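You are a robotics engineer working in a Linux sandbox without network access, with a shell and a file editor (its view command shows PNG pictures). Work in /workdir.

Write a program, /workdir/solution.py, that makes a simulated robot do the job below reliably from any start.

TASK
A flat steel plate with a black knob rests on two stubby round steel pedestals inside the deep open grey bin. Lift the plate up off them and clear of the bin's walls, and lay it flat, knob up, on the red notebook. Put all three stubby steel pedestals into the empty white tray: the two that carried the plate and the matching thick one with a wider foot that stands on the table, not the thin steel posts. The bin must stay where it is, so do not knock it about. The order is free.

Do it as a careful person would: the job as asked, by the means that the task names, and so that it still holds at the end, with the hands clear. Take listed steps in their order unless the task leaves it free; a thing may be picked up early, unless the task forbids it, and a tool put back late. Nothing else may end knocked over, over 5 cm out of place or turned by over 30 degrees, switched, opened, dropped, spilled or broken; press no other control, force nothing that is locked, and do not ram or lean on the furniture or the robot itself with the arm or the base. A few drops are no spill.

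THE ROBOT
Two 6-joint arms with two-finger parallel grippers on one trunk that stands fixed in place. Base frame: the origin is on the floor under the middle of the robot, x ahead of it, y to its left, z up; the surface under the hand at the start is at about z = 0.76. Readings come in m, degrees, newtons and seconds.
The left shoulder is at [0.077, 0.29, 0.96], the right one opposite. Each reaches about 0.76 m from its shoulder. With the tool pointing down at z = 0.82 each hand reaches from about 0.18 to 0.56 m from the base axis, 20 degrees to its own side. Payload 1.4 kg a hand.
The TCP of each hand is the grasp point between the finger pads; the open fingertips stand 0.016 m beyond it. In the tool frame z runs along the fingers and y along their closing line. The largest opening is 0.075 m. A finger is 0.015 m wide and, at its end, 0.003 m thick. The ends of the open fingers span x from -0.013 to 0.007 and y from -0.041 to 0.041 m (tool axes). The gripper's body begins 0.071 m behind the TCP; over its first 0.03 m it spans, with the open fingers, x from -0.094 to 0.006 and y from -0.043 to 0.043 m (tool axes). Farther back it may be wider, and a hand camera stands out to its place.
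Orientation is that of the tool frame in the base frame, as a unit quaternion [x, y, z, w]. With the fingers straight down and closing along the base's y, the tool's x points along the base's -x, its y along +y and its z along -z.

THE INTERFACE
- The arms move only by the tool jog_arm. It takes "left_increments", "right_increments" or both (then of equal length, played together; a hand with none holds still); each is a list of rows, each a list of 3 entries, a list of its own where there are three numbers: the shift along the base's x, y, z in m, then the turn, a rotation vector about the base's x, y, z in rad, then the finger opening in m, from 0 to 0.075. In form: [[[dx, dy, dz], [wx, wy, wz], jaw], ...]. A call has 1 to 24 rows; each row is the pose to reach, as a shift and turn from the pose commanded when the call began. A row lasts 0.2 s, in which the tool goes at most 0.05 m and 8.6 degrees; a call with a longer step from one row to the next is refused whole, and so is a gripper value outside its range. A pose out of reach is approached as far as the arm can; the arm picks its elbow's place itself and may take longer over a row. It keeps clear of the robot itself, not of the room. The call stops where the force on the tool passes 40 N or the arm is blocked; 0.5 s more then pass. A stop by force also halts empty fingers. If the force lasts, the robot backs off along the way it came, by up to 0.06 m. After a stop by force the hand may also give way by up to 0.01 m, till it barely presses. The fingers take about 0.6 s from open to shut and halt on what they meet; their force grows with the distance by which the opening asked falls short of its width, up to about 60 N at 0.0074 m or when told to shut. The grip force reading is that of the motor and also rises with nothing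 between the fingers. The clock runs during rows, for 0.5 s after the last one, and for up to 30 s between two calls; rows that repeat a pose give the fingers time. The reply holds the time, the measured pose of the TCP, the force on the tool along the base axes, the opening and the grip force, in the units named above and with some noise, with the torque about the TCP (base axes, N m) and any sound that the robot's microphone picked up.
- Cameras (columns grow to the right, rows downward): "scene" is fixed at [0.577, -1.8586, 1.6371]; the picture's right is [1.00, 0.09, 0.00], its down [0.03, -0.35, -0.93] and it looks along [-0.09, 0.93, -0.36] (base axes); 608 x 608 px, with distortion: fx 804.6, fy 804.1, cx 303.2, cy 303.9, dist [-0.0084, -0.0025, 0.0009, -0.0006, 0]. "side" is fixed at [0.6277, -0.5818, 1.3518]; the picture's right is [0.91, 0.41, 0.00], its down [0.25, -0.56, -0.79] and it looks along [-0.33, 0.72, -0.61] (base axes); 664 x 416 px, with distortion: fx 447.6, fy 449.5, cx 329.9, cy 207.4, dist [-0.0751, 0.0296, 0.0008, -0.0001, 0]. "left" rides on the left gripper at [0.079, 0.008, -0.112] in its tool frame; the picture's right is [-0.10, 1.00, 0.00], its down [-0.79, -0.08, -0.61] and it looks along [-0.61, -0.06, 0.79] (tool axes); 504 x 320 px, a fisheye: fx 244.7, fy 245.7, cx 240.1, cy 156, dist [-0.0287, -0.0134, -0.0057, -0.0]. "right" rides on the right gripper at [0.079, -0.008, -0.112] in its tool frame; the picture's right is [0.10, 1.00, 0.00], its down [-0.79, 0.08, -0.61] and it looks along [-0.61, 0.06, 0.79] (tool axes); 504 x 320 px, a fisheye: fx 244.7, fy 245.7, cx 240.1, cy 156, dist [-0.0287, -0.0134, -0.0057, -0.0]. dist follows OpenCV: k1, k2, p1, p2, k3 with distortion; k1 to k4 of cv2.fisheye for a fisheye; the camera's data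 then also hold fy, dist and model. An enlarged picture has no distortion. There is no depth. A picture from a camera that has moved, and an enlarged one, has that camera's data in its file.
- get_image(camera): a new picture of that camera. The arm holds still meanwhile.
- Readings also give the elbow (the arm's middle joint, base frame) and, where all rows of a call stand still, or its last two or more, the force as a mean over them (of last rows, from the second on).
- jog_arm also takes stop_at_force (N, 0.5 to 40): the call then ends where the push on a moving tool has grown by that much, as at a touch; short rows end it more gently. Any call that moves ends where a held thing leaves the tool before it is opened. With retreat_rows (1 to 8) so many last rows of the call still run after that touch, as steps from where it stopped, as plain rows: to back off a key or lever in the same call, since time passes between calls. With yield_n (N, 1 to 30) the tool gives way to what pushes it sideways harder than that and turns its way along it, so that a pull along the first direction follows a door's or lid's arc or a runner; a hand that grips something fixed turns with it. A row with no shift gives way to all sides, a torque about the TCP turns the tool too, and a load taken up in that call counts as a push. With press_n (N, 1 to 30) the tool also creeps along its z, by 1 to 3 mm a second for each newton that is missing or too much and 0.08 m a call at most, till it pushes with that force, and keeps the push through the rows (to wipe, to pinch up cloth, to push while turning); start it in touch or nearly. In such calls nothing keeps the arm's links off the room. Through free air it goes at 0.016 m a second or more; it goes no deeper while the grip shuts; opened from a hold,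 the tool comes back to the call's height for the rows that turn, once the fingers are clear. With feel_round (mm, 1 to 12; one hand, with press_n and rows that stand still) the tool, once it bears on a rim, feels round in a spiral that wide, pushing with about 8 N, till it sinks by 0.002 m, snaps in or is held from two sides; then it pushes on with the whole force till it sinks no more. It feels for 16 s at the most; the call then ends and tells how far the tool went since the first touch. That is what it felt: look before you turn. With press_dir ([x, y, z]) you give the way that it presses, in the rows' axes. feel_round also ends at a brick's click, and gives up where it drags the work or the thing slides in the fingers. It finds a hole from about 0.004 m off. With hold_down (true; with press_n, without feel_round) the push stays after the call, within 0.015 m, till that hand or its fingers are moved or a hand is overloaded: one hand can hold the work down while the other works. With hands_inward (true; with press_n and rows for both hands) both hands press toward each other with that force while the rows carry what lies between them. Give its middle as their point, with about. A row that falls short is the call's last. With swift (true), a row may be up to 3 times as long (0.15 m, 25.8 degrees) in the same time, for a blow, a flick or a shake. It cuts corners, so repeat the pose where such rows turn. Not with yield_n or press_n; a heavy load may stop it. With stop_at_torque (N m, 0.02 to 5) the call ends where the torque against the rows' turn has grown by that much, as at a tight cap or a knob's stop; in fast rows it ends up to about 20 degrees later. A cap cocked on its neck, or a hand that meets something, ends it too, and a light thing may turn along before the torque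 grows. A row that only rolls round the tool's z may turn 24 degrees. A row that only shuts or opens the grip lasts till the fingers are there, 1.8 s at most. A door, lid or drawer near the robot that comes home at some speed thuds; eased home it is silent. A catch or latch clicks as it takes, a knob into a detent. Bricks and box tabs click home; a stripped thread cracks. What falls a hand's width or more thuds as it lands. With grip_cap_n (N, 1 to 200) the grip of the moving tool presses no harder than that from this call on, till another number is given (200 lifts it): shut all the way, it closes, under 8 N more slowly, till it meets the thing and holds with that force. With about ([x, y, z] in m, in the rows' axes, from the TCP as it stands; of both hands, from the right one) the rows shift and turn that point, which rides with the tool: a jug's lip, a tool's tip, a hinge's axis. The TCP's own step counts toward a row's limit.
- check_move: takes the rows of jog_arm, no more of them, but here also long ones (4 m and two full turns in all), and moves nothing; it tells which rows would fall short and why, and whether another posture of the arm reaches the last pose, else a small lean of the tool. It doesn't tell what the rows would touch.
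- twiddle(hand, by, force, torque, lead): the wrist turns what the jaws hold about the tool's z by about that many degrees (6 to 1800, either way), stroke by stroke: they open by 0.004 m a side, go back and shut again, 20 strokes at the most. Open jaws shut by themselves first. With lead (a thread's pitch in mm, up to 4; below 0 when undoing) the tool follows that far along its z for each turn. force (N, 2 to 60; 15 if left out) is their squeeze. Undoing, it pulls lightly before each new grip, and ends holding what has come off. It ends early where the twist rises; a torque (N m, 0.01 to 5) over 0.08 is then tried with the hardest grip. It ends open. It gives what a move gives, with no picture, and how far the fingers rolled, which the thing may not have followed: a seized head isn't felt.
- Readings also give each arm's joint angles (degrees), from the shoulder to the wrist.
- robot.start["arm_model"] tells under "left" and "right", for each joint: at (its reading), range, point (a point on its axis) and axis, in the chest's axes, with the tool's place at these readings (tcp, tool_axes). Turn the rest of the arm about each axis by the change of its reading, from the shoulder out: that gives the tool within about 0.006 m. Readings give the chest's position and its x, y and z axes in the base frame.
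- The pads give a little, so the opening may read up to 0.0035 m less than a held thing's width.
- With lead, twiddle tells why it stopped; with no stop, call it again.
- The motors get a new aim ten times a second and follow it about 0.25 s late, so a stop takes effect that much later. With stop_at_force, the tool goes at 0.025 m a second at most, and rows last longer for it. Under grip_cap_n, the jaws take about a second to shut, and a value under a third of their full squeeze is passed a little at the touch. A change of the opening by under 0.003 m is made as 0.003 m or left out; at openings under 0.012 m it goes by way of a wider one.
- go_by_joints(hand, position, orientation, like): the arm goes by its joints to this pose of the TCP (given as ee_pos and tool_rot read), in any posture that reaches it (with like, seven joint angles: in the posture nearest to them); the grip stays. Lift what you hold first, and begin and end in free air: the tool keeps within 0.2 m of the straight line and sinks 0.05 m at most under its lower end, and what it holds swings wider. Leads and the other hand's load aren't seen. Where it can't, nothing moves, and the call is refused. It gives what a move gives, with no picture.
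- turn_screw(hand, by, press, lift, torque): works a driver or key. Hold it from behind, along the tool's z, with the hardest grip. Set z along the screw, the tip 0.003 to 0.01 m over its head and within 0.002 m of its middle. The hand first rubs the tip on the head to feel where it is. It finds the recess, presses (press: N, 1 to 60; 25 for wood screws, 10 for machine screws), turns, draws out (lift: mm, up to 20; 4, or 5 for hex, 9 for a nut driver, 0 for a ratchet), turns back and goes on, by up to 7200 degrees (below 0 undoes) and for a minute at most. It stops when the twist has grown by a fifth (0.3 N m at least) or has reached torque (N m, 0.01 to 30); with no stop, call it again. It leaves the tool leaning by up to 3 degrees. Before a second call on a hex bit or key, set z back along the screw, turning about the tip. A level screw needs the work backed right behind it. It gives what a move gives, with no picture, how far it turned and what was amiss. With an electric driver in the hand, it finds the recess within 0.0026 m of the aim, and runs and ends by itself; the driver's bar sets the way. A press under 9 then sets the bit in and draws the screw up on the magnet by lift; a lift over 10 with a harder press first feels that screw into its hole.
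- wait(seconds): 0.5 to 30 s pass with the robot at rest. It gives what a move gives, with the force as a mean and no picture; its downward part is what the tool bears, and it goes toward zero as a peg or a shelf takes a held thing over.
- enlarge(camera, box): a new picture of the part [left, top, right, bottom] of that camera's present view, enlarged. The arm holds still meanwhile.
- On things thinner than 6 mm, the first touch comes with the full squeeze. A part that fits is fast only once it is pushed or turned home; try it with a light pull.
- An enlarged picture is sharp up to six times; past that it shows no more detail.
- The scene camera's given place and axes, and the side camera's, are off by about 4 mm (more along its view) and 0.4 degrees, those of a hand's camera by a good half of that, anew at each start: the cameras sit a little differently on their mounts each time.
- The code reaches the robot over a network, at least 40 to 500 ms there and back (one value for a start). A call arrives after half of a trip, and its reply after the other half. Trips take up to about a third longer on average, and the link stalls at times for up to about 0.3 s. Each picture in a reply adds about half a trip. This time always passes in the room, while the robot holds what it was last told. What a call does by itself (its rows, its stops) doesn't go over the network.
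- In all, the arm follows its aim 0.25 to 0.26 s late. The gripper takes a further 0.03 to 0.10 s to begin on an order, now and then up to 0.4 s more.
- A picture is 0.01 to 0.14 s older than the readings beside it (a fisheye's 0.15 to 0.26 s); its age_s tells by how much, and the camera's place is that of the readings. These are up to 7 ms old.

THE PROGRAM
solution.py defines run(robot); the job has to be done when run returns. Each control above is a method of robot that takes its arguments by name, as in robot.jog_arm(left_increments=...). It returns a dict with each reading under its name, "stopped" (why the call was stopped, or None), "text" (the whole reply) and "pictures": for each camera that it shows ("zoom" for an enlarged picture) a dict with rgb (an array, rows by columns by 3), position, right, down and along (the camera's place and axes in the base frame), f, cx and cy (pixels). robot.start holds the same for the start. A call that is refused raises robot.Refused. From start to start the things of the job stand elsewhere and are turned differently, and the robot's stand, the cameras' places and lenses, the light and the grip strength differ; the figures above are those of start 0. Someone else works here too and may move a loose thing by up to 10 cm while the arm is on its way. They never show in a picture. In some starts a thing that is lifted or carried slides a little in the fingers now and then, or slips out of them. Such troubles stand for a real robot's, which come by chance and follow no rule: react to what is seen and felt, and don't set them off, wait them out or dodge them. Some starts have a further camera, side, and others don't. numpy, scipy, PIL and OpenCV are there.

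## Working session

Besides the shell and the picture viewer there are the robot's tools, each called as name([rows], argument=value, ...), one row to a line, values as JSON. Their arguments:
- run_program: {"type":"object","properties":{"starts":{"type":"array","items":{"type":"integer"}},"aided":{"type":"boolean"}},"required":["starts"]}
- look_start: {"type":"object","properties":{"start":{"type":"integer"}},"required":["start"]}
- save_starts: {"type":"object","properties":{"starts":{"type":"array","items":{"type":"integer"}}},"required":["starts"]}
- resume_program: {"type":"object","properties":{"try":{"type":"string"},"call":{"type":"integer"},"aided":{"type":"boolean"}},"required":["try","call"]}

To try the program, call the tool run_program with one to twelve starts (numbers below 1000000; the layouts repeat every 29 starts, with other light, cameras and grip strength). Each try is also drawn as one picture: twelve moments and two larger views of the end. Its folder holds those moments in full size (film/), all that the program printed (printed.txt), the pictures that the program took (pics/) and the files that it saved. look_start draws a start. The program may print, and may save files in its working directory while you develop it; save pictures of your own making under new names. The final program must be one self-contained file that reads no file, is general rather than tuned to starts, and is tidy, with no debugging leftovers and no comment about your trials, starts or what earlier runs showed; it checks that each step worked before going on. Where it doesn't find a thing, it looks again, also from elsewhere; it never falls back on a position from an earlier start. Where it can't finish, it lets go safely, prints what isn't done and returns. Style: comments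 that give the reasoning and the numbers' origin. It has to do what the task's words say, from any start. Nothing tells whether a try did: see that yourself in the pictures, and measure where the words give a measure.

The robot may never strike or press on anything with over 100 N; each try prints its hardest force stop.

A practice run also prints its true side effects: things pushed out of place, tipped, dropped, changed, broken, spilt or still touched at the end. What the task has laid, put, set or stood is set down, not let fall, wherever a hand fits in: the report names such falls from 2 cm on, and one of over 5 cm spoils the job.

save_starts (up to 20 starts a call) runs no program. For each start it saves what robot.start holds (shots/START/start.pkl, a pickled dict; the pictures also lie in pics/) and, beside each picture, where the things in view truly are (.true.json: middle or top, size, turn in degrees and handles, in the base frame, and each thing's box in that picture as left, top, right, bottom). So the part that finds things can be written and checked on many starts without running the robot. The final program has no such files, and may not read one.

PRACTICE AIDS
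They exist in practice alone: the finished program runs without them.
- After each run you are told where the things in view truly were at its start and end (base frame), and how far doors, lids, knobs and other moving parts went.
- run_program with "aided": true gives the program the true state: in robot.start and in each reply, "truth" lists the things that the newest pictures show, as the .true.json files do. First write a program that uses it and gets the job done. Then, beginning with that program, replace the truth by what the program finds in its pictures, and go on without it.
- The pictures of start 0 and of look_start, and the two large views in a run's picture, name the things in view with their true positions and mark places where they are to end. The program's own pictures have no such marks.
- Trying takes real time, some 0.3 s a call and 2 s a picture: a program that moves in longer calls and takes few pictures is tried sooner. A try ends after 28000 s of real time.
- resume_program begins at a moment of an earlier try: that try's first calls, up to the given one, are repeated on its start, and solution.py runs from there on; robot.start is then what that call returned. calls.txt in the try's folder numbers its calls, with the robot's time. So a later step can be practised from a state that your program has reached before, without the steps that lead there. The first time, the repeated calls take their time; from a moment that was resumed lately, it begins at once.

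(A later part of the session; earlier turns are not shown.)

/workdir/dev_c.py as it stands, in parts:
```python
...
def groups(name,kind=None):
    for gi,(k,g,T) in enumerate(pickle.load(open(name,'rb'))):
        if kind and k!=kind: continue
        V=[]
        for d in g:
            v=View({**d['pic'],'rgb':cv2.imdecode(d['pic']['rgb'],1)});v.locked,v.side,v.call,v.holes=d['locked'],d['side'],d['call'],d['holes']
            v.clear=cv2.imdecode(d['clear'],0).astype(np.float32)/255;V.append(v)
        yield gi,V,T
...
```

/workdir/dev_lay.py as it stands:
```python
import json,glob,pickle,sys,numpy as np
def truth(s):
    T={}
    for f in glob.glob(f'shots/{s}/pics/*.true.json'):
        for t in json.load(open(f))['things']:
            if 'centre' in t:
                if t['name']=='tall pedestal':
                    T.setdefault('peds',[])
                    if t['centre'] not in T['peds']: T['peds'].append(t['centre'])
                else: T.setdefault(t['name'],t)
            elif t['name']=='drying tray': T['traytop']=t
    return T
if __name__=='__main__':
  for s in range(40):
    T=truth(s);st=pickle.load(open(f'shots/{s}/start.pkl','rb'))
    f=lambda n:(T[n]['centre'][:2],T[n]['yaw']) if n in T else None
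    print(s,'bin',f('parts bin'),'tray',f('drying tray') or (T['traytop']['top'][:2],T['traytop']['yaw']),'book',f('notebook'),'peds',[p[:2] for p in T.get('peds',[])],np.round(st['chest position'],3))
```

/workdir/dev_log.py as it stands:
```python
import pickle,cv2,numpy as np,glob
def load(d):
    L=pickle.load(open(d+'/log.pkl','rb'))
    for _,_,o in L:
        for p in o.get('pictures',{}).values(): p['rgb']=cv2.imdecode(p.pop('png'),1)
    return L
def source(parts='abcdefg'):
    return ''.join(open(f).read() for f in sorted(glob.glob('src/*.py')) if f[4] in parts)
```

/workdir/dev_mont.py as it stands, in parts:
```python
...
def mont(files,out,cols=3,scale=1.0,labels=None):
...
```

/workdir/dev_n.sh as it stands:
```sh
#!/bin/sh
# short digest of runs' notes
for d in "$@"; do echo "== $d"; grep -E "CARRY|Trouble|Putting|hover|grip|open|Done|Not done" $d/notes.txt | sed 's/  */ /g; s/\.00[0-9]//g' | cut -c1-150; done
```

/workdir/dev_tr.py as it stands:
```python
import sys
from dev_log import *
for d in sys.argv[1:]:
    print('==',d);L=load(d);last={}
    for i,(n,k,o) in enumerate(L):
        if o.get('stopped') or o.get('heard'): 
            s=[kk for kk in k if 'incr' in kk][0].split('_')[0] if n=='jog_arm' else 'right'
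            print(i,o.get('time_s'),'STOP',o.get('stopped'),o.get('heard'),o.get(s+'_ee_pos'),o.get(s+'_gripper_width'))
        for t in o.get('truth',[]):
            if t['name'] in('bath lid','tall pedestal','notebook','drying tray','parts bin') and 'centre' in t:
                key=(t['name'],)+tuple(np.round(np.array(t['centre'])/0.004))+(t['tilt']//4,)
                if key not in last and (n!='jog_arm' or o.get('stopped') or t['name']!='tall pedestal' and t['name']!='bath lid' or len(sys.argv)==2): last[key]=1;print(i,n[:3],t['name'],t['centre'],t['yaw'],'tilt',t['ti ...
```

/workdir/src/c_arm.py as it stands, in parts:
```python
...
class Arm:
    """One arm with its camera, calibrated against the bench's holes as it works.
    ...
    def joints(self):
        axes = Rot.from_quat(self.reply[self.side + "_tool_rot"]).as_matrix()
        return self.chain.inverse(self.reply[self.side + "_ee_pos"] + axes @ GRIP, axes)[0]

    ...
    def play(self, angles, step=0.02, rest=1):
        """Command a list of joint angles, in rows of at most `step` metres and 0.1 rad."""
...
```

```bash
cd /workdir; head -c 600 runs/011_start9/calls.txt; sed -n '283,288p' runs/011_start9/calls.txt | cut -c1-300; ls runs/011_start9 | head -20; cat runs/011_start7/notes.txt | grep -v -E "creep|down |lock" | sed 's/  */ /g' | cut -c1-130 | tail -75
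```

```text
1 4.0 s jog_arm
2 7.3 s jog_arm
3 7.3 s get_image
4 12.0 s jog_arm
5 12.1 s get_image
6 12.3 s enlarge
7 15.1 s jog_arm
8 15.2 s get_image
9 15.4 s enlarge
10 18.1 s jog_arm
11 18.2 s get_image
12 18.4 s enlarge
13 21.7 s jog_arm
14 22.4 s get_image
15 26.4 s jog_arm
16 26.5 s get_image
17 26.8 s enlarge
18 29.9 s jog_arm
19 30.0 s get_image
20 30.2 s enlarge
21 33.3 s jog_arm
22 33.4 s get_image
23 36.1 s jog_arm
24 66.5 s jog_arm
25 68.6 s jog_arm
26 68.7 s get_image
27 70.5 s jog_arm
28 71.3 s jog_arm
29 72.9 s jog_arm
30 73.7 s jog_arm
31 75.4 s jog_arm
32 77.0 s jog_arm
33 78.4 s jog_arm
283 467.7 s enlarge
284 470.8 s jog_arm
285 495.6 s jog_arm
286 498.1 s jog_arm
287 498.2 s get_image
288 499.9 s jog_arm
calls.txt
film
film.png
log.pkl
notes.txt
pics
printed.txt
solution.py
 bin 0.45 [ 0.4851 -0.1364 0.76 -0.0087]
 notebook 0.46 [0.4332 0.296 0.76 2.6671]
 plate 0.23 0.01 [ 0.4779 -0.1523 0.7787 -0.0108 0.0053 -0.0437]
 plate 0.54 0.56 [ 0.4371 0.293 0.7739 2.7055 -0.0091 0.0032]
 tray 0.52 [0.4987 0.063 0.76 0.0031]
 Pedestal 0.41 [0.4537 0.0628 0.7654 0. 0. 0. ]
 Pedestal 0.4 [0.5003 0.0629 0.7652 0. 0. 0. ]
 Pedestal 0.17 [0.2934 0.4192 0.7632 0. 0. 0. ]
 Pedestal 0.17 [0.5972 0.061 0.7652 0. 0. 0. ]
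 Pedestal 0.09 [0.3431 0.2091 0.7567 0. 0. 0. ]
 Pedestal 0.07 [0.3215 0.2138 0.7605 0. 0. 0. ]
 Pedestal 0.06 [ 0.5833 -0.4827 0.7646 0. 0. 0. ]
 Pedestal 0.04 [0.5621 0.1037 0.7616 0. 0. 0. ]
 FallenPedestal 0.21 [0.4365 0.1145 0.7753 0. 1.7049 0.1272]
 FallenPedestal 0.19 [ 0.3295 0.2272 0.78 0. -1.5462 0.6618]
 FallenPedestal 0.18 [ 0.4538 0.1795 0.7809 0. -0.8943 -1.7724]
 FallenPedestal 0.17 [ 0.55 0.0102 0.7695 0. -1.831 0.4287]
 FallenPedestal 0.15 [ 0.4221 0.0949 0.7675 0. -0.1218 1.424 ]
 FallenPedestal 0.14 [ 0.4208 0.0329 0.7718 0. -0.0715 1.3589]
 FallenPedestal 0.06 [ 0.5716 0.0624 0.7809 0. -0.1089 1.8446]
989s Trouble: there is no safe way to go on.
 bin 0.51 [ 0.4856 -0.138 0.76 -0.0077]
 notebook 0.42 [0.4336 0.2953 0.76 2.6673]
 plate 0.23 0.03 [ 0.4748 -0.1311 0.7945 -0.0122 -0.0174 0.0347]
 plate 0.51 0.47 [ 0.4375 0.2926 0.7723 2.7125 0.0023 -0.0001]
 tray 0.51 [0.4996 0.0629 0.76 0.0008]
 Pedestal 0.42 [0.4544 0.0623 0.7654 0. 0. 0. ]
 Pedestal 0.4 [0.5006 0.063 0.7655 0. 0. 0. ]
 Pedestal 0.2 [0.3251 0.357 0.7632 0. 0. 0. ]
 Pedestal 0.17 [0.3252 0.3136 0.7611 0. 0. 0. ]
 Pedestal 0.17 [ 0.3232 -0.1491 0.7627 0. 0. 0. ]
 Pedestal 0.13 [ 0.5664 -0.0126 0.7621 0. 0. 0. ]
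 Pedestal 0.13 [0.2656 0.3748 0.7641 0. 0. 0. ]
 Pedestal 0.1 [0.3238 0.4193 0.7591 0. 0. 0. ]
 Pedestal 0.08 [ 0.584 -0.4804 0.7607 0. 0. 0. ]
 FallenPedestal 0.34 [ 0.4127 -0.2493 0.7811 0. 0.3417 1.6585]
 FallenPedestal 0.2 [ 0.4133 -0.0226 0.7817 0. 0.2636 1.7114]
 FallenPedestal 0.2 [ 0.4514 0.1804 0.7751 0. -0.7356 -1.4023]
 FallenPedestal 0.18 [0.5521 0.116 0.7644 0. 1.3285 0.0448]
 FallenPedestal 0.16 [ 0.5632 0.0328 0.773 0. -0.0637 -1.7777]
 FallenPedestal 0.15 [ 0.4225 0.1043 0.774 0. -0.0107 1.366 ]
 FallenPedestal 0.11 [ 0.4234 0.0309 0.7706 0. -0.0262 1.5446]
 FallenPedestal 0.07 [ 0.531 -0.2539 0.7799 0. -1.9024 0.3481]
 choice pedestal [(inf, inf), (inf, inf)]
 choice pedestal [(inf, inf), (1.38, 0.66)]
1034s CARRY right FallenPedestal [ 0.435 -0.254 0.783 -5. -4. 0. ] [ 0.375 0.025 0.779 85.006 -4. 0. ] 0.66
 hover 6 0.11 [ 8. -1.]
1056s Trouble: the pedestal is no longer there.
 bin 0.49 [ 0.4855 -0.1378 0.76 -0.0138]
 notebook 0.47 [0.4325 0.2949 0.76 2.6688]
 plate 0.18 -0.0 [ 0.4828 -0.1596 0.7997 -0.0024 0.0456 -0.0047]
 plate 0.51 0.57 [0.4372 0.2924 0.7728 2.7044 0.006 0.003 ]
 tray 0.5 [0.4989 0.0625 0.76 0.0016]
 Pedestal 0.4 [0.5004 0.0631 0.7656 0. 0. 0. ]
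 Pedestal 0.39 [0.4537 0.0627 0.7659 0. 0. 0. ]
 Pedestal 0.18 [ 0.3215 -0.1964 0.7594 0. 0. 0. ]
 Pedestal 0.16 [ 0.3213 -0.2494 0.7575 0. 0. 0. ]
 Pedestal 0.14 [0.3219 0.2146 0.7686 0. 0. 0. ]
 Pedestal 0.08 [0.5251 0.0507 0.7588 0. 0. 0. ]
 Pedestal 0.06 [0.5626 0.1029 0.7604 0. 0. 0. ]
 Pedestal -0.0 [0.5625 0.0371 0.7613 0. 0. 0. ]
 FallenPedestal 0.29 [ 0.3233 -0.2569 0.7708 0. 1.8198 -0.0433]
 FallenPedestal 0.21 [ 0.4492 0.1815 0.7738 0. -0.628 -1.3434]
 FallenPedestal 0.19 [ 0.5568 0.1038 0.7745 0. -0.035 -1.4851]
 FallenPedestal 0.19 [ 0.5455 0.0237 0.7742 0. -1.7343 0.1957]
 FallenPedestal 0.18 [ 0.3304 0.2307 0.7856 0. -1.7749 0.7464]
 FallenPedestal 0.14 [ 0.5697 0.075 0.7773 0. 0.1182 -1.6163]
 FallenPedestal 0.14 [ 0.4238 0.1003 0.7688 0. -0.0268 1.3609]
 FallenPedestal 0.14 [0.5457 0.0643 0.7699 0. 1.5001 0.0125]
 choice pedestal [(inf, inf), (inf, inf)]
 choice pedestal [(inf, inf), (1.21, 0.46)]
1092s CARRY right FallenPedestal [ 0.323 -0.279 0.77 90.007 0. 0. ] [ 0.375 0.025 0.781 80.006 0. 0. ] 0.46
 hover 6 0.1 [-4. -8.]
1116s Trouble: the pedestal is no longer there.
Not done, as last seen: 1 of the pedestals are not in the tray.
```

```bash
cd /workdir; export OMP_NUM_THREADS=1 OPENBLAS_NUM_THREADS=1; ./dev_n.sh runs/011_start7; python3 dev_tr.py runs/011_start7 | cut -c1-160 | tail -40; grep -n -A45 "CARRY" runs/011_start7/notes.txt | sed -n '/^[0-9]*:3[0-9][0-9]s CARRY/,$p' | grep -E "CARRY|creep|down|across|grip|open|Trouble" | sed 's/  */ /g' | cut -c1-120 | head -50
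```

```text
== runs/011_start7
41s CARRY right Plate [ 0.487 -0.142 0.825 95 28 0. ] [ 0.498 0.063 0.8 5. 28 0. ] 0.04
 hover 6 0.54 [1. 1.]
 grip 0.0229 57.4 [ 1. 0.7 0.4 3.2 1. -1. ]
 open [ 3.7 2.4 2.7 -2.3 9.9 7.4] [-2.6, -1.7, 1.0] 0.0398
157s CARRY left Plate [ 0.5 0.064 0.801 -10 20 0. ] [ 0.432 0.295 0.795 50 20 0. ] 0.05
 hover 6 0.53 [-2. 0.]
 grip 0.0229 56.6 [ 0.4 0.8 -0.9 2.7 1.2 0.4]
 open [ 1.8 1.1 9.5 0.5 5.2 -4.3] [0.1, -0.7, -0.2] 0.0395
252s CARRY right Pedestal [ 0.487 -0.136 0.792 90 24 0. ] [ 0.499 0.063 0.792 20 24 0. ] 0.03
 hover 6 0.42 [1. 3.]
 grip 0.0239 57.2 [-0.8 -0.3 -0.5 1.2 -0.6 2.1]
 open [ 5.4 3.5 -0.5 0.4 22.9 3.8] [2.2, 1.4, 1.3] 0.04
358s CARRY right Pedestal [ 0.487 -0.187 0.792 90 20 0. ] [ 0.455 0.063 0.792 0. 20 0. ] 0.07
 hover 6 0.5 [2. 2.]
 grip 0.0242 56.5 [ 0.6 -0.3 0.4 -6.6 -4.4 7.9]
403s Trouble: the right arm stopped in row 1 (right hand): the held thing left the tool; the commanded pose is now the measured one.
436s CARRY left Pedestal [ 0.385 0.027 0.79 20 12 -8.022] [ 0.455 0.064 0.792 0. 12 0. ] 0.08
 hover 6 0.44 [ 0. -1.]
 grip 0.0239 56.9 [-0.4 0.2 0.1 -0.7 -1.5 3.8]
 open [ 1.9 -0.8 0.4 -2.5 5.7 -5.1] [0.9, -1.1, 0.5] 0.04
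538s Trouble: there is no safe way to go on.
584s Trouble: there is no safe way to go on.
632s CARRY right FallenPedestal [ 0.432 -0.203 0.788 0. -4. -16.044] [ 0.375 0.025 0.784 85 -4. 0. ] 0.27
 grip 0.0242 57.1 [-2.3 -0.6 -1.1 0.6 -9.3 -6.7]
 open [-1.7 -1.5 0.2 -0.1 -5.3 -1. ] [-2.5, -3.4, 0.7] 0.0395
744s CARRY left FallenPedestal [ 0.373 0.027 0.781 -105 24 8.022] [ 0.543 0.074 0.784 0. 24 0. ] 0.27
 hover 6 0.34 [-1. 0.]
 grip 0.0239 56.5 [-0.5 -0.1 -1.6 0.9 1.9 0. ]
 open [ 4.6 -0.9 3.1 5.6 35.2 -4.3] [-4.9, 2.4, -0.9] 0.0395
852s Trouble: there is no safe way to go on.
896s Trouble: there is no safe way to go on.
943s Trouble: there is no safe way to go on.
989s Trouble: there is no safe way to go on.
1034s CARRY right FallenPedestal [ 0.435 -0.254 0.783 -5. -4. 0. ] [ 0.375 0.025 0.779 85 -4. 0. ] 0.66
 hover 6 0.11 [ 8. -1.]
1056s Trouble: the pedestal is no longer there.
1092s CARRY right FallenPedestal [ 0.323 -0.279 0.77 90 0. 0. ] [ 0.375 0.025 0.781 80 0. 0. ] 0.46
 hover 6 0.1 [-4. -8.]
1116s Trouble: the pedestal is no longer there.
Not done, as last seen: 1 of the pedestals are not in the tray.
338 jog tall pedestal [0.466, -0.215, 0.813] -82.0 tilt 97
339 jog tall pedestal [0.466, -0.215, 0.836] -81.0 tilt 98
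340 jog tall pedestal [0.473, -0.215, 0.863] -79.0 tilt 99
341 jog tall pedestal [0.475, -0.215, 0.886] -80.0 tilt 99
342 jog tall pedestal [0.475, -0.215, 0.9] -80.0 tilt 98
343 jog tall pedestal [0.473, -0.216, 0.908] -79.0 tilt 99
344 jog tall pedestal [0.474, -0.216, 0.941] -74.0 tilt 103
345 jog tall pedestal [0.389, 0.018, 0.954] 25.0 tilt 109
346 jog tall pedestal [0.389, 0.018, 0.931] 22.0 tilt 106
347 jog tall pedestal [0.387, 0.021, 0.909] 18.0 tilt 104
348 jog tall pedestal [0.391, 0.023, 0.888] 14.0 tilt 101
349 jog tall pedestal [0.389, 0.018, 0.861] 14.0 tilt 98
350 jog tall pedestal [0.391, 0.02, 0.845] 9.0 tilt 95
351 jog tall pedestal [0.389, 0.02, 0.825] 9.0 tilt 95
352 jog tall pedestal [0.389, 0.019, 0.801] 8.0 tilt 95
354 jog tall pedestal [0.388, 0.019, 0.795] 8.0 tilt 95
355 jog tall pedestal [0.388, 0.019, 0.793] 8.0 tilt 95
356 jog tall pedestal [0.388, 0.019, 0.788] 8.0 tilt 95
357 jog tall pedestal [0.387, 0.018, 0.785] 8.0 tilt 95
359 jog tall pedestal [0.386, 0.018, 0.777] 8.0 tilt 95
364 jog tall pedestal [0.386, 0.017, 0.774] 10.0 tilt 96
407 jog tall pedestal [0.375, 0.027, 0.781] 11.0 tilt 97
408 jog tall pedestal [0.382, 0.022, 0.811] 6.0 tilt 96
409 jog tall pedestal [0.386, 0.019, 0.836] 4.0 tilt 96
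410 jog tall pedestal [0.384, 0.02, 0.854] 6.0 tilt 96
411 jog tall pedestal [0.384, 0.02, 0.865] 6.0 tilt 96
412 jog tall pedestal [0.55, 0.058, 0.865] 87.0 tilt 90
413 jog tall pedestal [0.556, 0.057, 0.85] 85.0 tilt 89
414 jog tall pedestal [0.554, 0.06, 0.82] 87.0 tilt 89
415 jog tall pedestal [0.553, 0.062, 0.803] 92.0 tilt 90
416 jog tall pedestal [0.548, 0.061, 0.798] 110.0 tilt 94
417 jog tall pedestal [0.548, 0.062, 0.795] 111.0 tilt 94
418 jog tall pedestal [0.552, 0.061, 0.795] 108.0 tilt 94
419 jog tall pedestal [0.551, 0.062, 0.791] 109.0 tilt 94
420 jog tall pedestal [0.551, 0.061, 0.787] 109.0 tilt 94
421 jog tall pedestal [0.552, 0.061, 0.782] 109.0 tilt 94
422 jog tall pedestal [0.551, 0.062, 0.778] 109.0 tilt 94
423 jog tall pedestal [0.552, 0.061, 0.779] 108.0 tilt 94
424 jog tall pedestal [0.552, 0.061, 0.778] 108.0 tilt 94
426 jog tall pedestal [0.553, 0.062, 0.778] 117.0 tilt 96
171:358s CARRY right Pedestal [ 0.487 -0.187 0.792 90.007 20.001 0. ] [ 0.455 0.063 0.792 0. 20.001 0. ] 0.07
173- grip 0.0242 56.5 [ 0.6 -0.3 0.4 -6.6 -4.4 7.9]
174- creep [ -8.3 -1.8 -15.5 -6.6 -12.8 46.3] 0.0242
175- creep [-1. -0.8 -2.9 -0.4 -5.6 11. ] 0.0242
176- creep [ 0.7 -0.3 -0.1 0.8 -4. 0.8] 0.0242
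177- creep [ 1.1 -0.1 -0.3 -0.2 -2.5 -6.1] 0.0242
178- creep [-1.1 -0.1 -0.7 -2.1 1.6 1.5] 0.0242
179- creep [-1.2 0.2 0.3 -2.1 1.6 1.5] 0.0242
180- creep [-0.9 0.5 1.4 4.2 3.5 -4. ] 0.0242
181- creep [ 1.9 1.3 12.7 1.3 8.4 -30.6] 0.0255
182-403s Trouble: the right arm stopped in row 1 (right hand): the held thing left the tool; the commanded pose is now t
212:436s CARRY left Pedestal [ 0.385 0.027 0.79 20.001 12.001 -8.022] [ 0.455 0.064 0.792 0. 12.001 0. ] 0.08
215- grip 0.0239 56.9 [-0.4 0.2 0.1 -0.7 -1.5 3.8]
216- creep [ -7.3 4.9 -18.2 1.8 -22.5 36.1] 0.0239
217- creep [-2.1 2.1 -0.9 2.5 -4.2 12.1] 0.0239
218- creep [-1.3 -0.1 -0. -0.9 0.5 3.5] 0.0239
219- creep [ 1. -0.6 -0.6 0.9 2.4 2.9] 0.0239
220- across 0.0239 [ 4.8 -4. 12.2 -0.8 23.6 -19.5]
221- creep [ 6.5 -5.1 16. -1.5 29.7 -23.5] 0.0239
222- creep [ 0.4 -0.4 3.9 -2.9 9.7 -7.1] 0.0239
223- down 20 [-0.2 0.4 21.6 -2. -0.3 -1.1] [-0.5, 0.3, 0.6]
224- down 16 [-1.4 0.7 17. -2. -0.3 -1.1] [-1.0, -0.5, 0.1]
225- down 12 [-1. 0.6 13. -2. -0.3 -1.1] [3.4, -2.2, 1.0]
226- down 8 [-1. -0.6 9.3 -3.7 -0.4 1. ] [-6.2, 3.6, 0.9]
227- down 4 [-0.8 0.2 6. -2. -2.3 -1.1] [-2.4, 0.9, 0.5]
228- down 0 [-0.5 0.3 2.1 -2. -2.3 -1.1] [-1.4, -0.1, -0.4]
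229- down -4 [ 0. 0.3 0.2 -2. -2.3 -1.1] [-3.2, 2.2, 2.1]
230- down -8 [-0.1 0.1 0.2 -2. -2.3 -1.1] [2.0, -1.7, 2.4]
231- down -12 [ 0. 0.1 0. -2. -2.3 -1.1] [0.9, -0.4, 3.8]
232- open [ 1.9 -0.8 0.4 -2.5 5.7 -5.1] [0.9, -1.1, 0.5] 0.04
233- creep [ -4.9 3.3 -16.6 -0. -24. 14.2] 0.04
234- creep [-1.7 1.2 -5.2 -0.8 -7.9 8.2] 0.04
324:632s CARRY right FallenPedestal [ 0.432 -0.203 0.788 0. -4. -16.044] [ 0.375 0.025 0.784 85.006 -4. 0. ] 0.27
325- grip 0.0242 57.1 [-2.3 -0.6 -1.1 0.6 -9.3 -6.7]
326- creep [ -6.4 -0.7 -15.3 4.1 -39.7 -2.4] 0.0239
327- creep [ -2.1 0.6 -5.1 0.8 -13. 2.9] 0.0239
328- creep [-2.5 -0.2 -2. 1.8 -5.1 5.3] 0.0239
329- creep [ 0.8 -0.4 4.7 -2.6 17.9 1.7] 0.0239
330- creep [ 1.9 -0.1 7.7 -2.4 15.9 1.7] 0.0239
331- creep [ 1.6 0.6 1. 1.2 3.3 -0.6] 0.0239
332- creep [ 0.2 0.4 -9.2 2.9 -26.8 -0.2] 0.0239
333- creep [ 0. 0.2 2. -6. 1.6 0.9] 0.0239
334- across 0.0239 [ -1. -4.1 6.6 -5.5 -2.9 -15.3]
335- creep [ -0.5 -3.1 5.1 2.4 -0.7 -12.3] 0.0239
336- creep [-1.7 -0.1 3.7 4.5 5. -4.5] 0.0239
337- creep [ 1.7 2.4 2.5 -0.8 11.6 -1.9] 0.0239
338- creep [-0.3 -1.3 -3. 3.9 -7.3 -1.3] 0.0239
339- creep [ 1.3 0.5 2.3 -3. 8. -1.4] 0.0237
340- creep [ 0. 0.7 2. -1.5 6.4 -3. ] 0.0237
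341- creep [-0.2 0.2 -2.2 -0.2 -2.3 -0.7] 0.0237
```

View /workdir/runs/011_start7/film.png

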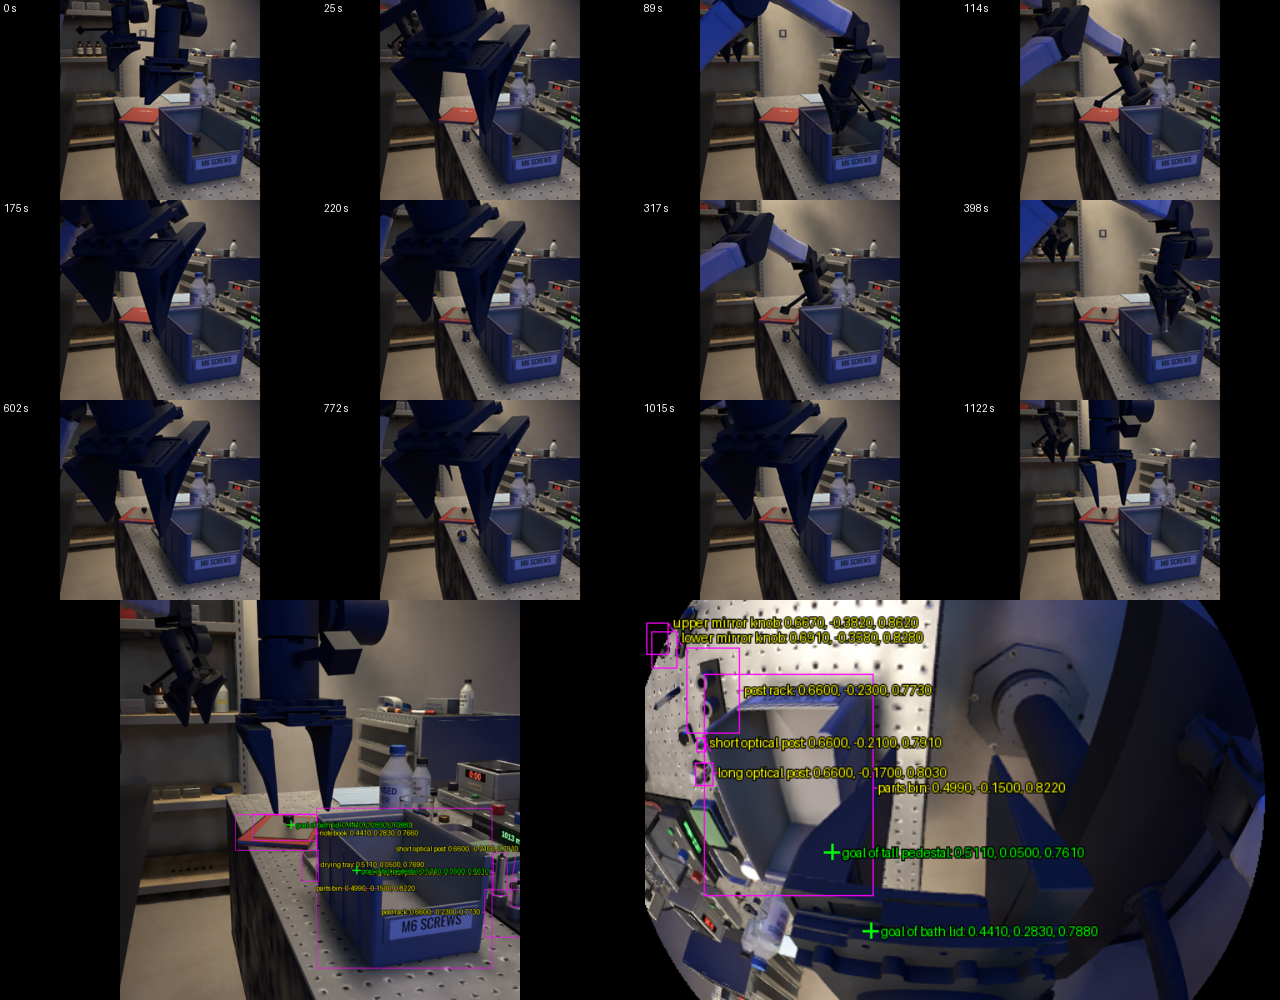

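```bash
cd /workdir; export OMP_NUM_THREADS=1 OPENBLAS_NUM_THREADS=1; cat dev_log.py dev_cache.py dev_c.py dev_g6.py dev_mont.py; ls runs/011_start7/pics | wc -l; ls runs/011_start7/pics | tail -5
```

```text
import pickle,cv2,numpy as np,glob
def load(d):
    L=pickle.load(open(d+'/log.pkl','rb'))
    for _,_,o in L:
        for p in o.get('pictures',{}).values(): p['rgb']=cv2.imdecode(p.pop('png'),1)
    return L
def source(parts='abcdefg'):
    return ''.join(open(f).read() for f in sorted(glob.glob('src/*.py')) if f[4] in parts)
"""replay logs -> cache/<run>.pkl: list of groups (kind, views, truth), views shifted into the true frame"""
from dev_rep import *
import dev_rep;print=dev_rep.print=lambda *a:None
def things(T): return [t for t in T if 'centre' in t and t['name'] in('bath lid','tall pedestal','notebook','drying tray','parts bin')]
for d in sys.argv[1:]:
    looks=[vs for _,_,vs in replay(d)]
    if not looks: continue
    T0={}
    for t in things(load(d)[0][2].get('truth',[]))+[t for vs in looks[:8] for t in things(vs[0].truth)]: T0.setdefault(t['name'],t)
    f=Scene().find(Finder([v for vs in looks[:8] for v in vs if len(vs[0].holes)]),'bin',BIN_SHAPE,[0],.2,None)
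    off=np.round((f[:2]-T0['parts bin']['centre'][:2]-.0125)/.025)*.025+.0125
    groups=[]
    for vs in looks:
        vs[0].place[:2]-=off;wide=vs[0].jaw>.07
        if groups and wide and groups[-1][-1][0].jaw>.07 and not (len(groups[-1])>=6 and vs[0].side!=groups[-1][-1][0].side or len(groups[-1])>=8): groups[-1].append(vs)
        else: groups.append([vs])
    out=[]
    for g in groups:
        T={'peds':[]}
        for vs in g:
            for t in things(vs[0].truth):
                if t['name']=='tall pedestal':
                    if not any(np.allclose(t['centre'],u['centre'],atol=.004) for u in T['peds']): T['peds'].append(t)
                else: T[t['name']]=t
        for k in ('parts bin','drying tray','notebook'): T0[k]=T.setdefault(k,T0.get(k))
        out.append(('survey' if g[0][0].jaw>.07 else 'hover',[dict(pic=dict(rgb=cv2.imencode('.png',v.rgb)[1],position=v.place,right=v.axes[:,0],down=v.axes[:,1],along=v.axes[:,2],f=v.focal[0],fy=v.focal[1],cx=v.centre[0],cy=v.centre[1],model='fisheye' if v.fisheye else '',dist=v.dist),clear=cv2.imencode('.png',(v.clear*255).astype(np.uint8))[1],locked=len(vs[0].holes)>0,side=v.side,call=v.call,holes=v.holes,jaw=v.jaw) for vs in g for v in vs],T))
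    pickle.dump(out,open('cache/'+os.path.basename(d)+'.pkl','wb'));builtins.print(d,off,[(k[0],len(g)) for k,g,_ in out],flush=True)
import sys,os,time,builtins
from dev_log import *
from dev_mont import mont
exec(open('src/a_head.py').read()+open('src/b_view.py').read()+open('src/c_arm.py').read()+open('src/d_find.py').read()+open('src/d_things.py').read())
np.set_printoptions(precision=3,suppress=True,linewidth=220)
def groups(name,kind=None):
    for gi,(k,g,T) in enumerate(pickle.load(open(name,'rb'))):
        if kind and k!=kind: continue
        V=[]
        for d in g:
            v=View({**d['pic'],'rgb':cv2.imdecode(d['pic']['rgb'],1)});v.locked,v.side,v.call,v.holes=d['locked'],d['side'],d['call'],d['holes']
            v.clear=cv2.imdecode(d['clear'],0).astype(np.float32)/255;V.append(v)
        yield gi,V,T
fr=lambda t,z=.76:np.r_[t['centre'][:2],z,np.radians(t['yaw']),0,0]
import glob
NAMES=sorted(glob.glob('cache/*.pkl'))
exec(open('dev_c.py').read())
for n in (sys.argv[1:] or NAMES):
    S=Scene();print('=====',n)
    for gi,V,T in groups(n,'survey'):
        if gi>6 : continue
        V=[v for v in V if v.locked];t0=time.time();log=[]
        print=lambda *a:log.append(a)
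        try: S.update(V)
        except Trouble as e: log.append(('T',str(e)))
        print=builtins.print
        err=lambda f,t:(1e3*(f[:2]-t['centre'][:2])).round().astype(int)
        sc={a[1]:a[2] for a in log if len(a)>2 and a[1] in('bin','notebook','tray')}
        print(gi,f'{time.time()-t0:.0f}s',sc,err(S.bin,T['parts bin']),err(S.tray,T['drying tray']),err(S.book,T['notebook']),'plate',[(a[1],a[2]) for a in log if a[0]=='   plate'],
          (1e3*(to_world(S.plate.frame,[[0,0,.014]])[0]-T['bath lid']['centre'])).round() if 'bath lid' in T else '',
          'ped',[a[2] for a in log if len(a)>2 and 'Pedestal' in str(a[1])][:4],[min((1e3*(p.frame[:3]+(0,0,.019)-q['centre']) for q in T['peds']),key=np.linalg.norm).round().astype(int).tolist() for p in S.pedestals],[a for a in log if a[0]=='T'],flush=True)
import sys,cv2,numpy as np
def mont(files,out,cols=3,scale=1.0,labels=None):
    ims=[cv2.imread(f) if isinstance(f,str) else f for f in files]
    ims=[cv2.resize(i,None,fx=scale,fy=scale,interpolation=cv2.INTER_CUBIC if scale>1 else cv2.INTER_AREA) for i in ims]
    h=max(i.shape[0] for i in ims); w=max(i.shape[1] for i in ims)
    rows=(len(ims)+cols-1)//cols
    M=np.zeros((rows*h,cols*w,3),np.uint8)
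    for k,i in enumerate(ims):
        i=i.copy()
        if labels: cv2.putText(i,str(labels[k]),(4,16),0,0.55,(0,255,255),2)
        M[k//cols*h:k//cols*h+i.shape[0],k%cols*w:k%cols*w+i.shape[1]]=i
    cv2.imwrite(out,M)
366
598_zoom.png
600_left.json
600_left.png
604_right.json
604_right.png
```

```bash
cd /workdir; export OMP_NUM_THREADS=1 OPENBLAS_NUM_THREADS=1; time python3 dev_cache.py runs/011_start7 runs/011_start8 runs/011_start9 runs/011_start4 runs/011_start5 runs/011_start10; cat > dev_g7.py <<'E'
exec(open('dev_c.py').read())
G={gi:(V,T) for gi,V,T in groups(sys.argv[1],'survey')}
print(list(G))
V,T=G[int(sys.argv[2])]
print([(p['centre'],p['yaw'],p.get('tilt')) for p in T['peds']])
mont([np.ascontiguousarray(v.rgb[...,::-1]) for v in V if not v.fisheye],'v/m.png',3,0.66)
E
python3 dev_g7.py cache/011_start7.pkl 14
```

```text
runs/011_start7 [-0.013  0.013] [('s', 13), ('h', 1), ('s', 11), ('h', 1), ('s', 11), ('h', 1), ('s', 11), ('h', 1), ('s', 11), ('h', 1), ('s', 11), ('s', 11), ('s', 15), ('s', 11), ('h', 1), ('s', 11), ('s', 11), ('s', 11), ('s', 11), ('s', 11), ('h', 1), ('s', 11), ('h', 1)]
runs/011_start8 [-0.013  0.013] [('s', 13), ('h', 1), ('s', 11), ('h', 1), ('s', 11), ('h', 1), ('s', 11), ('h', 1), ('s', 11), ('h', 1), ('s', 11), ('s', 11), ('s', 11), ('s', 11), ('s', 11), ('h', 1), ('s', 11)]
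runs/011_start9 [-0.013  0.013] [('s', 13), ('h', 1), ('s', 11), ('h', 1), ('s', 11), ('h', 1), ('s', 11), ('h', 1), ('s', 11), ('h', 1), ('s', 11), ('h', 1)]
runs/011_start4 [-0.013 -0.013] [('s', 13), ('h', 1), ('s', 11), ('h', 1), ('s', 11), ('h', 1), ('s', 11), ('h', 1), ('s', 11), ('h', 1), ('s', 11), ('h', 1), ('s', 11)]
runs/011_start5 [-0.013 -0.013] [('s', 13), ('h', 1), ('s', 11), ('h', 1), ('s', 11), ('h', 1), ('s', 11), ('h', 1), ('s', 11), ('h', 1), ('s', 11)]
runs/011_start10 [-0.013 -0.013] [('s', 13), ('h', 1), ('s', 11), ('h', 1), ('s', 11), ('h', 1), ('s', 11), ('h', 1), ('s', 11)]
[0, 2, 4, 6, 8, 10, 11, 12, 13, 15, 16, 17, 18, 19, 21]
real	1m7.952s
user	1m4.317s
sys	0m3.970s
Traceback (most recent call last):
  File "/workdir/dev_g7.py", line 4, in <module>
    V,T=G[int(sys.argv[2])]
        ~^^^^^^^^^^^^^^^^^^
KeyError: 14
```

```bash
cd /workdir; export OMP_NUM_THREADS=1 OPENBLAS_NUM_THREADS=1; python3 dev_g7.py cache/011_start7.pkl 15
```

```text
[0, 2, 4, 6, 8, 10, 11, 12, 13, 15, 16, 17, 18, 19, 21]
[([0.553, 0.062, 0.778], 117.0, 96), ([0.513, 0.05, 0.783], -160.0, 0), ([0.466, 0.049, 0.783], -25.0, 0)]
```

View /workdir/v/m.png

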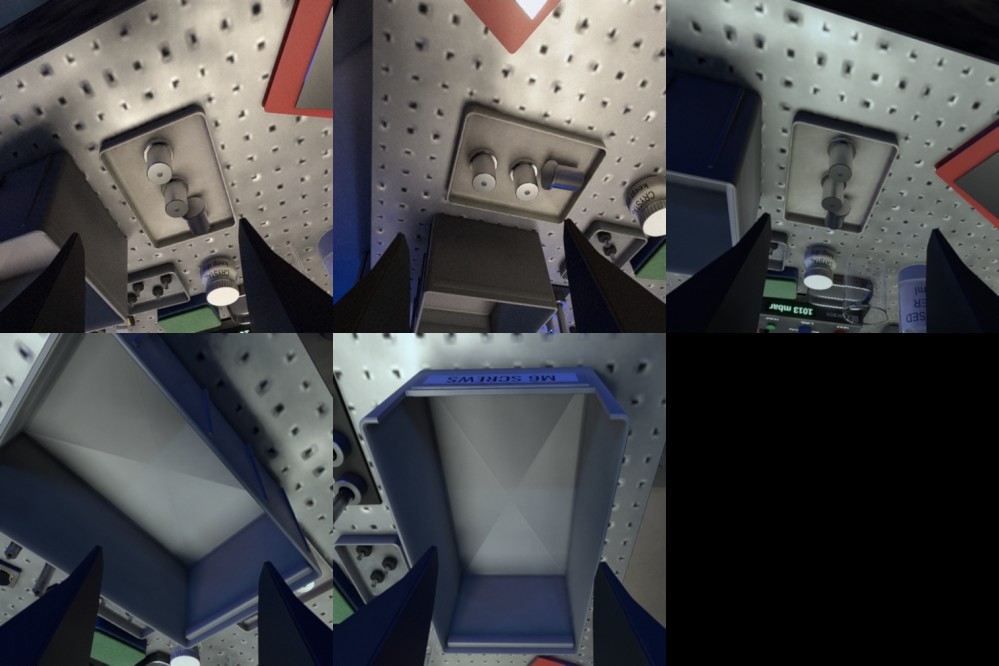

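```bash
cd /workdir; cat src/a_head.py src/b_view.py src/c_arm.py > solution.py; cat >> solution.py <<'E'

def run(robot):
    np.set_printoptions(precision=3, suppress=True, linewidth=200)
    arm = Arm(robot, "right")
    q0 = arm.joints()
    def show(tag):
        print(tag, np.degrees(arm.command).round(1), np.degrees(arm.joints()).round(1), repr(arm.reply["stopped"]))
        print("   ", [l for l in arm.reply["text"].split("\n") if not l.startswith(("left_", "right_", "chest"))])
    arm.play([q0 + np.radians([0, 0, -5, 10, 0, 0])]); show("a")
    print(list(arm.reply))
    arm.play([q0 + np.radians([-15, 0, -10, 22, 0, 0]), q0 + np.radians([-30, 0, -10, 22, 0, 0]), q0 + np.radians([-30, 0, -5, 5, 0, 0])]); show("b")
    arm.play([arm.command]); show("c")
    arm.command = arm.joints()
    q = arm.command.copy(); q[3] = np.radians(87.5)
    arm.play([q]); show("d")
    q[3] = np.radians(88.3)
    arm.play([q]); show("e")
    q[3] = np.radians(80)
    arm.play([q]); show("f")
E
```

```text
(no output)
```

run_program(starts=[0])

```text
start 0: the program ran to its end; ended at 7 s after 6 calls; force stops 0; side effects: none; picture: runs/012_start0/film.png
truly, at the start (base frame, m): bath lid middle [0.5, -0.155, 0.816], turned -90.0 degrees; notebook middle [0.461, 0.238, 0.766], turned 173.0 degrees; drying tray top [0.51, 0.05, 0.761], turned 0.0 degrees; tall pedestal middle [0.368, -0.015, 0.779], turned 73.0 degrees; parts bin middle [0.5, -0.15, 0.822], turned 0.0 degrees; drying tray middle [0.51, 0.05, 0.769], turned 0.0 degrees; long optical post middle [0.66, -0.17, 0.803], turned -90.0 degrees; short optical post middle [0.66, -0.21, 0.791], turned -90.0 degrees; post rack middle [0.66, -0.23, 0.773], turned -90.0 degrees; upper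 mirror knob middle [0.667, -0.382, 0.862], turned to 0.0 degrees (shut 0.0, open 120.0); thumbscrew middle [0.658, -0.063, 0.775], turned -90.0 degrees; lid middle [0.685, 0.235, 0.943], turned -90.0 degrees; lower mirror knob middle [0.691, -0.358, 0.828], turned to 0.0 degrees (shut 0.0, open 120.0); thumbscrew middle [0.682, -0.086, 0.775], turned -90.0 degrees; screw tray middle [0.67, -0.05, 0.771], turned -90.0 degrees; thumbscrew middle [0.658, -0.017, 0.775], turned -90.0 degrees
truly, at the end (base frame, m): bath lid middle [0.5, -0.155, 0.816], turned -90.0 degrees; notebook middle [0.461, 0.238, 0.766], turned 173.0 degrees; drying tray top [0.51, 0.05, 0.761], turned 0.0 degrees; tall pedestal middle [0.368, -0.015, 0.779], turned 73.0 degrees; parts bin middle [0.5, -0.15, 0.822], turned 0.0 degrees; drying tray middle [0.51, 0.05, 0.769], turned 0.0 degrees; long optical post middle [0.66, -0.17, 0.803], turned -90.0 degrees; short optical post middle [0.66, -0.21, 0.791], turned -90.0 degrees; upper mirror knob middle [0.667, -0.382, 0.862], turned to 0.0 degrees (shut 0.0, open 120.0); post rack middle [0.66, -0.23, 0.773], turned -90.0 degrees; lid middle [0.685, 0.235, 0.943], turned -90.0 degrees; lower mirror knob middle [0.691, -0.358, 0.828], turned to 0.0 degrees (shut 0.0, open 120.0); thumbscrew middle [0.658, -0.063, 0.775], turned -90.0 degrees; lid middle [0.67, 0.06, 0.81], turned -90.0 degrees; deionised water bottle middle [0.685, 0.235, 0.854], turned -90.0 degrees; thumbscrew middle [0.682, -0.086, 0.775], turned -90.0 degrees
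truly, parts that move: upper mirror knob turns from 0 (shut) to 120 (open) degrees: 0 at the start, 0 to 0 on the way, 0 at the end; lower mirror knob turns from 0 (shut) to 120 (open) degrees: 0 at the start, 0 to 0 on the way, 0 at the end
a [16.8 14.2 88.3 82.4 89.4 16.6] [16.8 14.3 88.4 82.3 89.3 16.5] None
    ['time_s: 1.2', "right joints allow a turn about the tool's z of: [100.0, -140.0]"]
['stopped', 'text', 'time_s', 'left_ee_pos', 'left_tool_rot', 'left_ft_force', 'left_torque', 'left_gripper_width', 'left_grasp_force', 'left_joint angles', 'left_elbow', 'right_ee_pos', 'right_tool_rot', 'right_ft_force', 'right_torque', 'right_gripper_width', 'right_grasp_force', 'right_joint angles', 'right_elbow', "right joints allow a turn about the tool's z of", 'chest position', 'chest axes', 'pictures']
b [-13.2  14.2  88.3  77.4  89.4  16.6] [ 9.5 14.3 86.5 87.5 89.4 16.6] None
    ['time_s: 2.5', 'right hand out of reach, approached as far as the arm can: row 3 (row 3: joint 4 at its end (1 is at the shoulder); short by 0.021 m and 4.0 degrees)', "right joints allow a turn about the tool's z of: [100.0, -140.0]"]
c [-13.2  14.2  88.3  77.4  89.4  16.6] [ 9.5 14.3 86.5 87.5 89.4 16.6] None
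    ['time_s: 3.6', "right joints allow a turn about the tool's z of: [100.0, -140.0]"]
d [ 9.5 14.3 86.5 87.5 89.4 16.6] [ 9.5 14.3 86.5 87.6 89.4 16.6] None
    ['time_s: 4.7', "right joints allow a turn about the tool's z of: [100.0, -140.0]"]
e [ 9.5 14.3 86.5 88.3 89.4 16.6] [ 9.5 14.1 87.  87.6 89.4 16.7] None
    ['time_s: 5.8', "right joints allow a turn about the tool's z of: [0.0, 0.0]"]
f [ 9.5 14.3 86.5 80.  89.4 16.6] [ 9.4 14.  86.8 80.4 89.5 16.6] None
    ['time_s: 7.1', "right joints allow a turn about the tool's z of: [100.0, -140.0]"]
```

```bash
cd /workdir; cat dev_pl.py dev_p6.py dev_p3.py dev_p7.py; grep -E "choice|CARRY" runs/011_start8/notes.txt | sed 's/  */ /g' | cut -c1-140
```

```text
import pickle,time,sys,builtins
from dev_log import source
from dev_lay import truth
exec(source('abcdef'))
np.set_printoptions(precision=3,suppress=True,linewidth=200)
def job_of(s):
    T=truth(s);st=pickle.load(open(f'shots/{s}/start.pkl','rb'))
    class Rb: start=st
    J=Job(Rb);sc=J.scene
    f=lambda t:np.r_[t.get('centre',t.get('top'))[:2],.76,np.radians(t['yaw']),0,0]
    sc.bin=f(T['parts bin']);sc.tray=f(T.get('drying tray') or T['traytop']);sc.book=f(T['notebook'])
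    sc.plate=Plate(sc.bin+[0,-.005,.042,0,0,0])
    sc.pedestals=[Pedestal([*p[:2],.76,0,0,0]) for p in T['peds'] if p[2]<.78]
    sc.bare={(i,j) for i in range(int(round((sc.bin[0]-.1375)/PITCH+.1)),int((sc.bin[0]+.06)/PITCH)+1) for j in range(-22,20) if not any(inside(f,np.add(h,.004),np.array([i*PITCH,j*PITCH,.76])) for f,h in((sc.bin,BIN_HALF),(sc.tray,TRAY_HALF),(sc.book,BOOK_HALF)))}
    return J
print=lambda *a:None
def simulate(J,daring=.6,steps=9):
    sc=J.scene;out=[]
    for k in range(steps):
        if not J.undone(): break
        try: c=J.choose(daring)
        except Trouble as e: out.append('FAIL');break
        th=c.thing;d=np.degrees
        out.append('%s%s t%.0f>%.0f h%.0f>%.0f %.2f/%.2f'%(c.arm.side[0],th.NAME[:2],d(c.pick[4]),d(c.place[4]),d(c.pick[3]),d(c.place[3]),c.cost,c.risk))
        was=sc.in_bin(th.frame) and th is sc.plate
        if isinstance(th,FallenPedestal):
            R=turn(UP,c.place[3]-c.pick[3]);th.frame[:3]=c.place[:3]+R@(th.frame[:3]-th.grip());th.frame[4:]=R[:2,:2]@th.frame[4:]
        else: th.frame=np.r_[c.place[:2],in_hand(c.place,c.load)[:,2].min(),th.frame[3]+c.place[3]-c.pick[3],0,0]
        if was: sc.pedestals+=[Pedestal(sc.bin+[0,y,.004,0,0,0]) for y in (-.05,0)]
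    return out
reps={}
for s in range(29): reps.setdefault(tuple(truth(s)['parts bin']['centre'][:2]),s)
reps=sorted(reps.items());P=builtins.print
exec(open('dev_pl.py').read())
B,s=reps[int(sys.argv[1])];P(B)
for y in (.09,.07,.05,.02,-.02,-.06,-.09):
    row=[]
    for x in (-.05,-.035,-.02,0,.02,.035,.05):
        J=job_of(s);sc=J.scene;sc.plate=Plate(sc.book+[0,0,.013,0,0,0]);th=Pedestal(sc.bin+[x,y,.004,0,0,0]);sc.pedestals=[th]
        best=Carry()
        for thing,spots,dis in J.errands():
            for arm in (J.right,J.left):
                c=plan_carry(arm,sc,th,spots[::3],dis)
                if c.cost<best.cost: best=c
            if best.risk<.3: break
        row.append('   ------------   ' if best.arm is None else '%s%s%4.0f %3.0f %3.0f %.2f'%(best.arm.side[0],'T' if best.place[2]>.79 else 'b',*np.degrees(best.pick[3:]),best.risk))
    P('%5.2f'%y,' | '.join(row),flush=True)
import pickle,time,sys,builtins
from dev_log import source
from dev_lay import truth
exec(source('abcdef'))
np.set_printoptions(precision=3,suppress=True,linewidth=200)
def job_of(s):
    T=truth(s);st=pickle.load(open(f'shots/{s}/start.pkl','rb'))
    class Rb: start=st
    J=Job(Rb);sc=J.scene
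    f=lambda t:np.r_[t.get('centre',t.get('top'))[:2],.76,np.radians(t['yaw']),0,0]
    sc.bin=f(T['parts bin']);sc.tray=f(T.get('drying tray') or T['traytop']);sc.book=f(T['notebook'])
    sc.plate=Plate(sc.bin+[0,-.005,.042,0,0,0])
    sc.pedestals=[Pedestal([*p[:2],.76,0,0,0]) for p in T['peds'] if p[2]<.78]
    sc.bare={(i,j) for i in range(int(round((sc.bin[0]-.1375)/PITCH+.1)),int((sc.bin[0]+.06)/PITCH)+1) for j in range(-22,20) if not any(inside(f,np.add(h,.004),np.array([i*PITCH,j*PITCH,.76])) for f,h in((sc.bin,BIN_HALF),(sc.tray,TRAY_HALF),(sc.book,BOOK_HALF)))}
    return J
print=lambda *a:None
def simulate(J,daring=.6,steps=9):
    sc=J.scene;out=[]
    for k in range(steps):
        if not J.undone(): break
        try: c=J.choose(daring)
        except Trouble as e: out.append('FAIL');break
        th=c.thing;d=np.degrees
        out.append('%s%s t%.0f>%.0f h%.0f>%.0f %.2f/%.2f'%(c.arm.side[0],th.NAME[:2],d(c.pick[4]),d(c.place[4]),d(c.pick[3]),d(c.place[3]),c.cost,c.risk))
        was=sc.in_bin(th.frame) and th is sc.plate
        if isinstance(th,FallenPedestal):
            R=turn(UP,c.place[3]-c.pick[3]);th.frame[:3]=c.place[:3]+R@(th.frame[:3]-th.grip());th.frame[4:]=R[:2,:2]@th.frame[4:]
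        else: th.frame=np.r_[c.place[:2],in_hand(c.place,c.load)[:,2].min(),th.frame[3]+c.place[3]-c.pick[3],0,0]
        if was: sc.pedestals+=[Pedestal(sc.bin+[0,y,.004,0,0,0]) for y in (-.05,0)]
    return out
if __name__=='__main__':
  for s in map(int,sys.argv[1:]):
    t=time.time();builtins.print(s,' | '.join(simulate(job_of(s))),'%.0fs'%(time.time()-t),flush=True)
exec(open('dev_pl.py').read())
B,s=[r for r in reps if r[0]==tuple(map(float,sys.argv[1:3]))][0]
J=job_of(s);sc=J.scene;sc.plate=th=Plate(sc.bin+eval(sys.argv[3]));arm=J.right
rest=scene_blocks(sc,th);R=Router(arm,rest,JAW_OPEN)
for h in (-30,-15,0,15,30,60,90):
    row=[]
    for t in range(-8,50,4):
        pick=np.r_[th.grip(),np.radians([h,t,0])];up=th.up()@tool_axes(pick);sl=np.arctan2(-up[0],-up[2])
        load=th.hull()@tool_axes(np.r_[pick[:4],sl,0])
        r=R.hand_risk(pick[None])[0]
        row.append('%4.1f/%4.1f'%(min(r,9),min(Router(arm,rest,.025,load).escape(pick)[1][-1],9) if r<3 else 0))
    P('%4d'%h,' '.join(row))
 choice plate [(inf, inf), (inf, inf)]
 choice plate [(inf, inf), (0.33, 0.06)]
39s CARRY right Plate [ 0.537 -0.192 0.825 20.001 28.002 0. ] [ 0.534 0.028 0.8 20.001 28.002 0. ] 0.06
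 choice plate [(0.25, 0.06), (inf, inf)]
141s CARRY left Plate [ 0.541 0.032 0.801 -55.004 28.002 0. ] [ 0.556 0.305 0.795 40.003 28.002 0. ] 0.06
 choice pedestal [(inf, inf), (0.34, 0.05)]
229s CARRY right Pedestal [ 0.537 -0.187 0.793 85.006 32.002 0. ] [ 0.549 0.014 0.792 20.001 32.002 0. ] 0.05
 choice pedestal [(inf, inf), (1.54, 0.53)]
 choice pedestal [(inf, inf), (0.3, 0.05)]
284s CARRY right Pedestal [ 0.537 -0.237 0.793 80.006 32.002 0. ] [ 0.549 0.013 0.792 20.001 32.002 0. ] 0.05
 choice pedestal [(inf, inf), (1.55, 0.53)]
 choice pedestal [(0.55, 0.09), (0.57, 0.09)]
388s CARRY left Pedestal [ 0.441 -0.031 0.789 -20.001 48.004 0. ] [ 0.505 0.014 0.792 0. 48.004 0. ] 0.09
 choice pedestal [(inf, inf), (3.27, 1.03)]
 choice pedestal [(inf, inf), (40.3, 39.29)]
 choice pedestal [(inf, inf), (3.19, 0.99)]
 choice pedestal [(inf, inf), (40.43, 39.46)]
 choice pedestal [(inf, inf), (3.16, 0.97)]
 choice pedestal [(inf, inf), (36.6, 35.59)]
 choice pedestal [(inf, inf), (3.35, 1.09)]
 choice pedestal [(inf, inf), (36.06, 34.96)]
 choice pedestal [(inf, inf), (3.07, 0.94)]
 choice pedestal [(inf, inf), (40.65, 39.71)]
673s CARRY right Pedestal [ 0.573 -0.152 0.796 70.005 36.003 -16.044] [ 0.594 0.022 0.792 20.001 36.003 0. ] 0.94
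```

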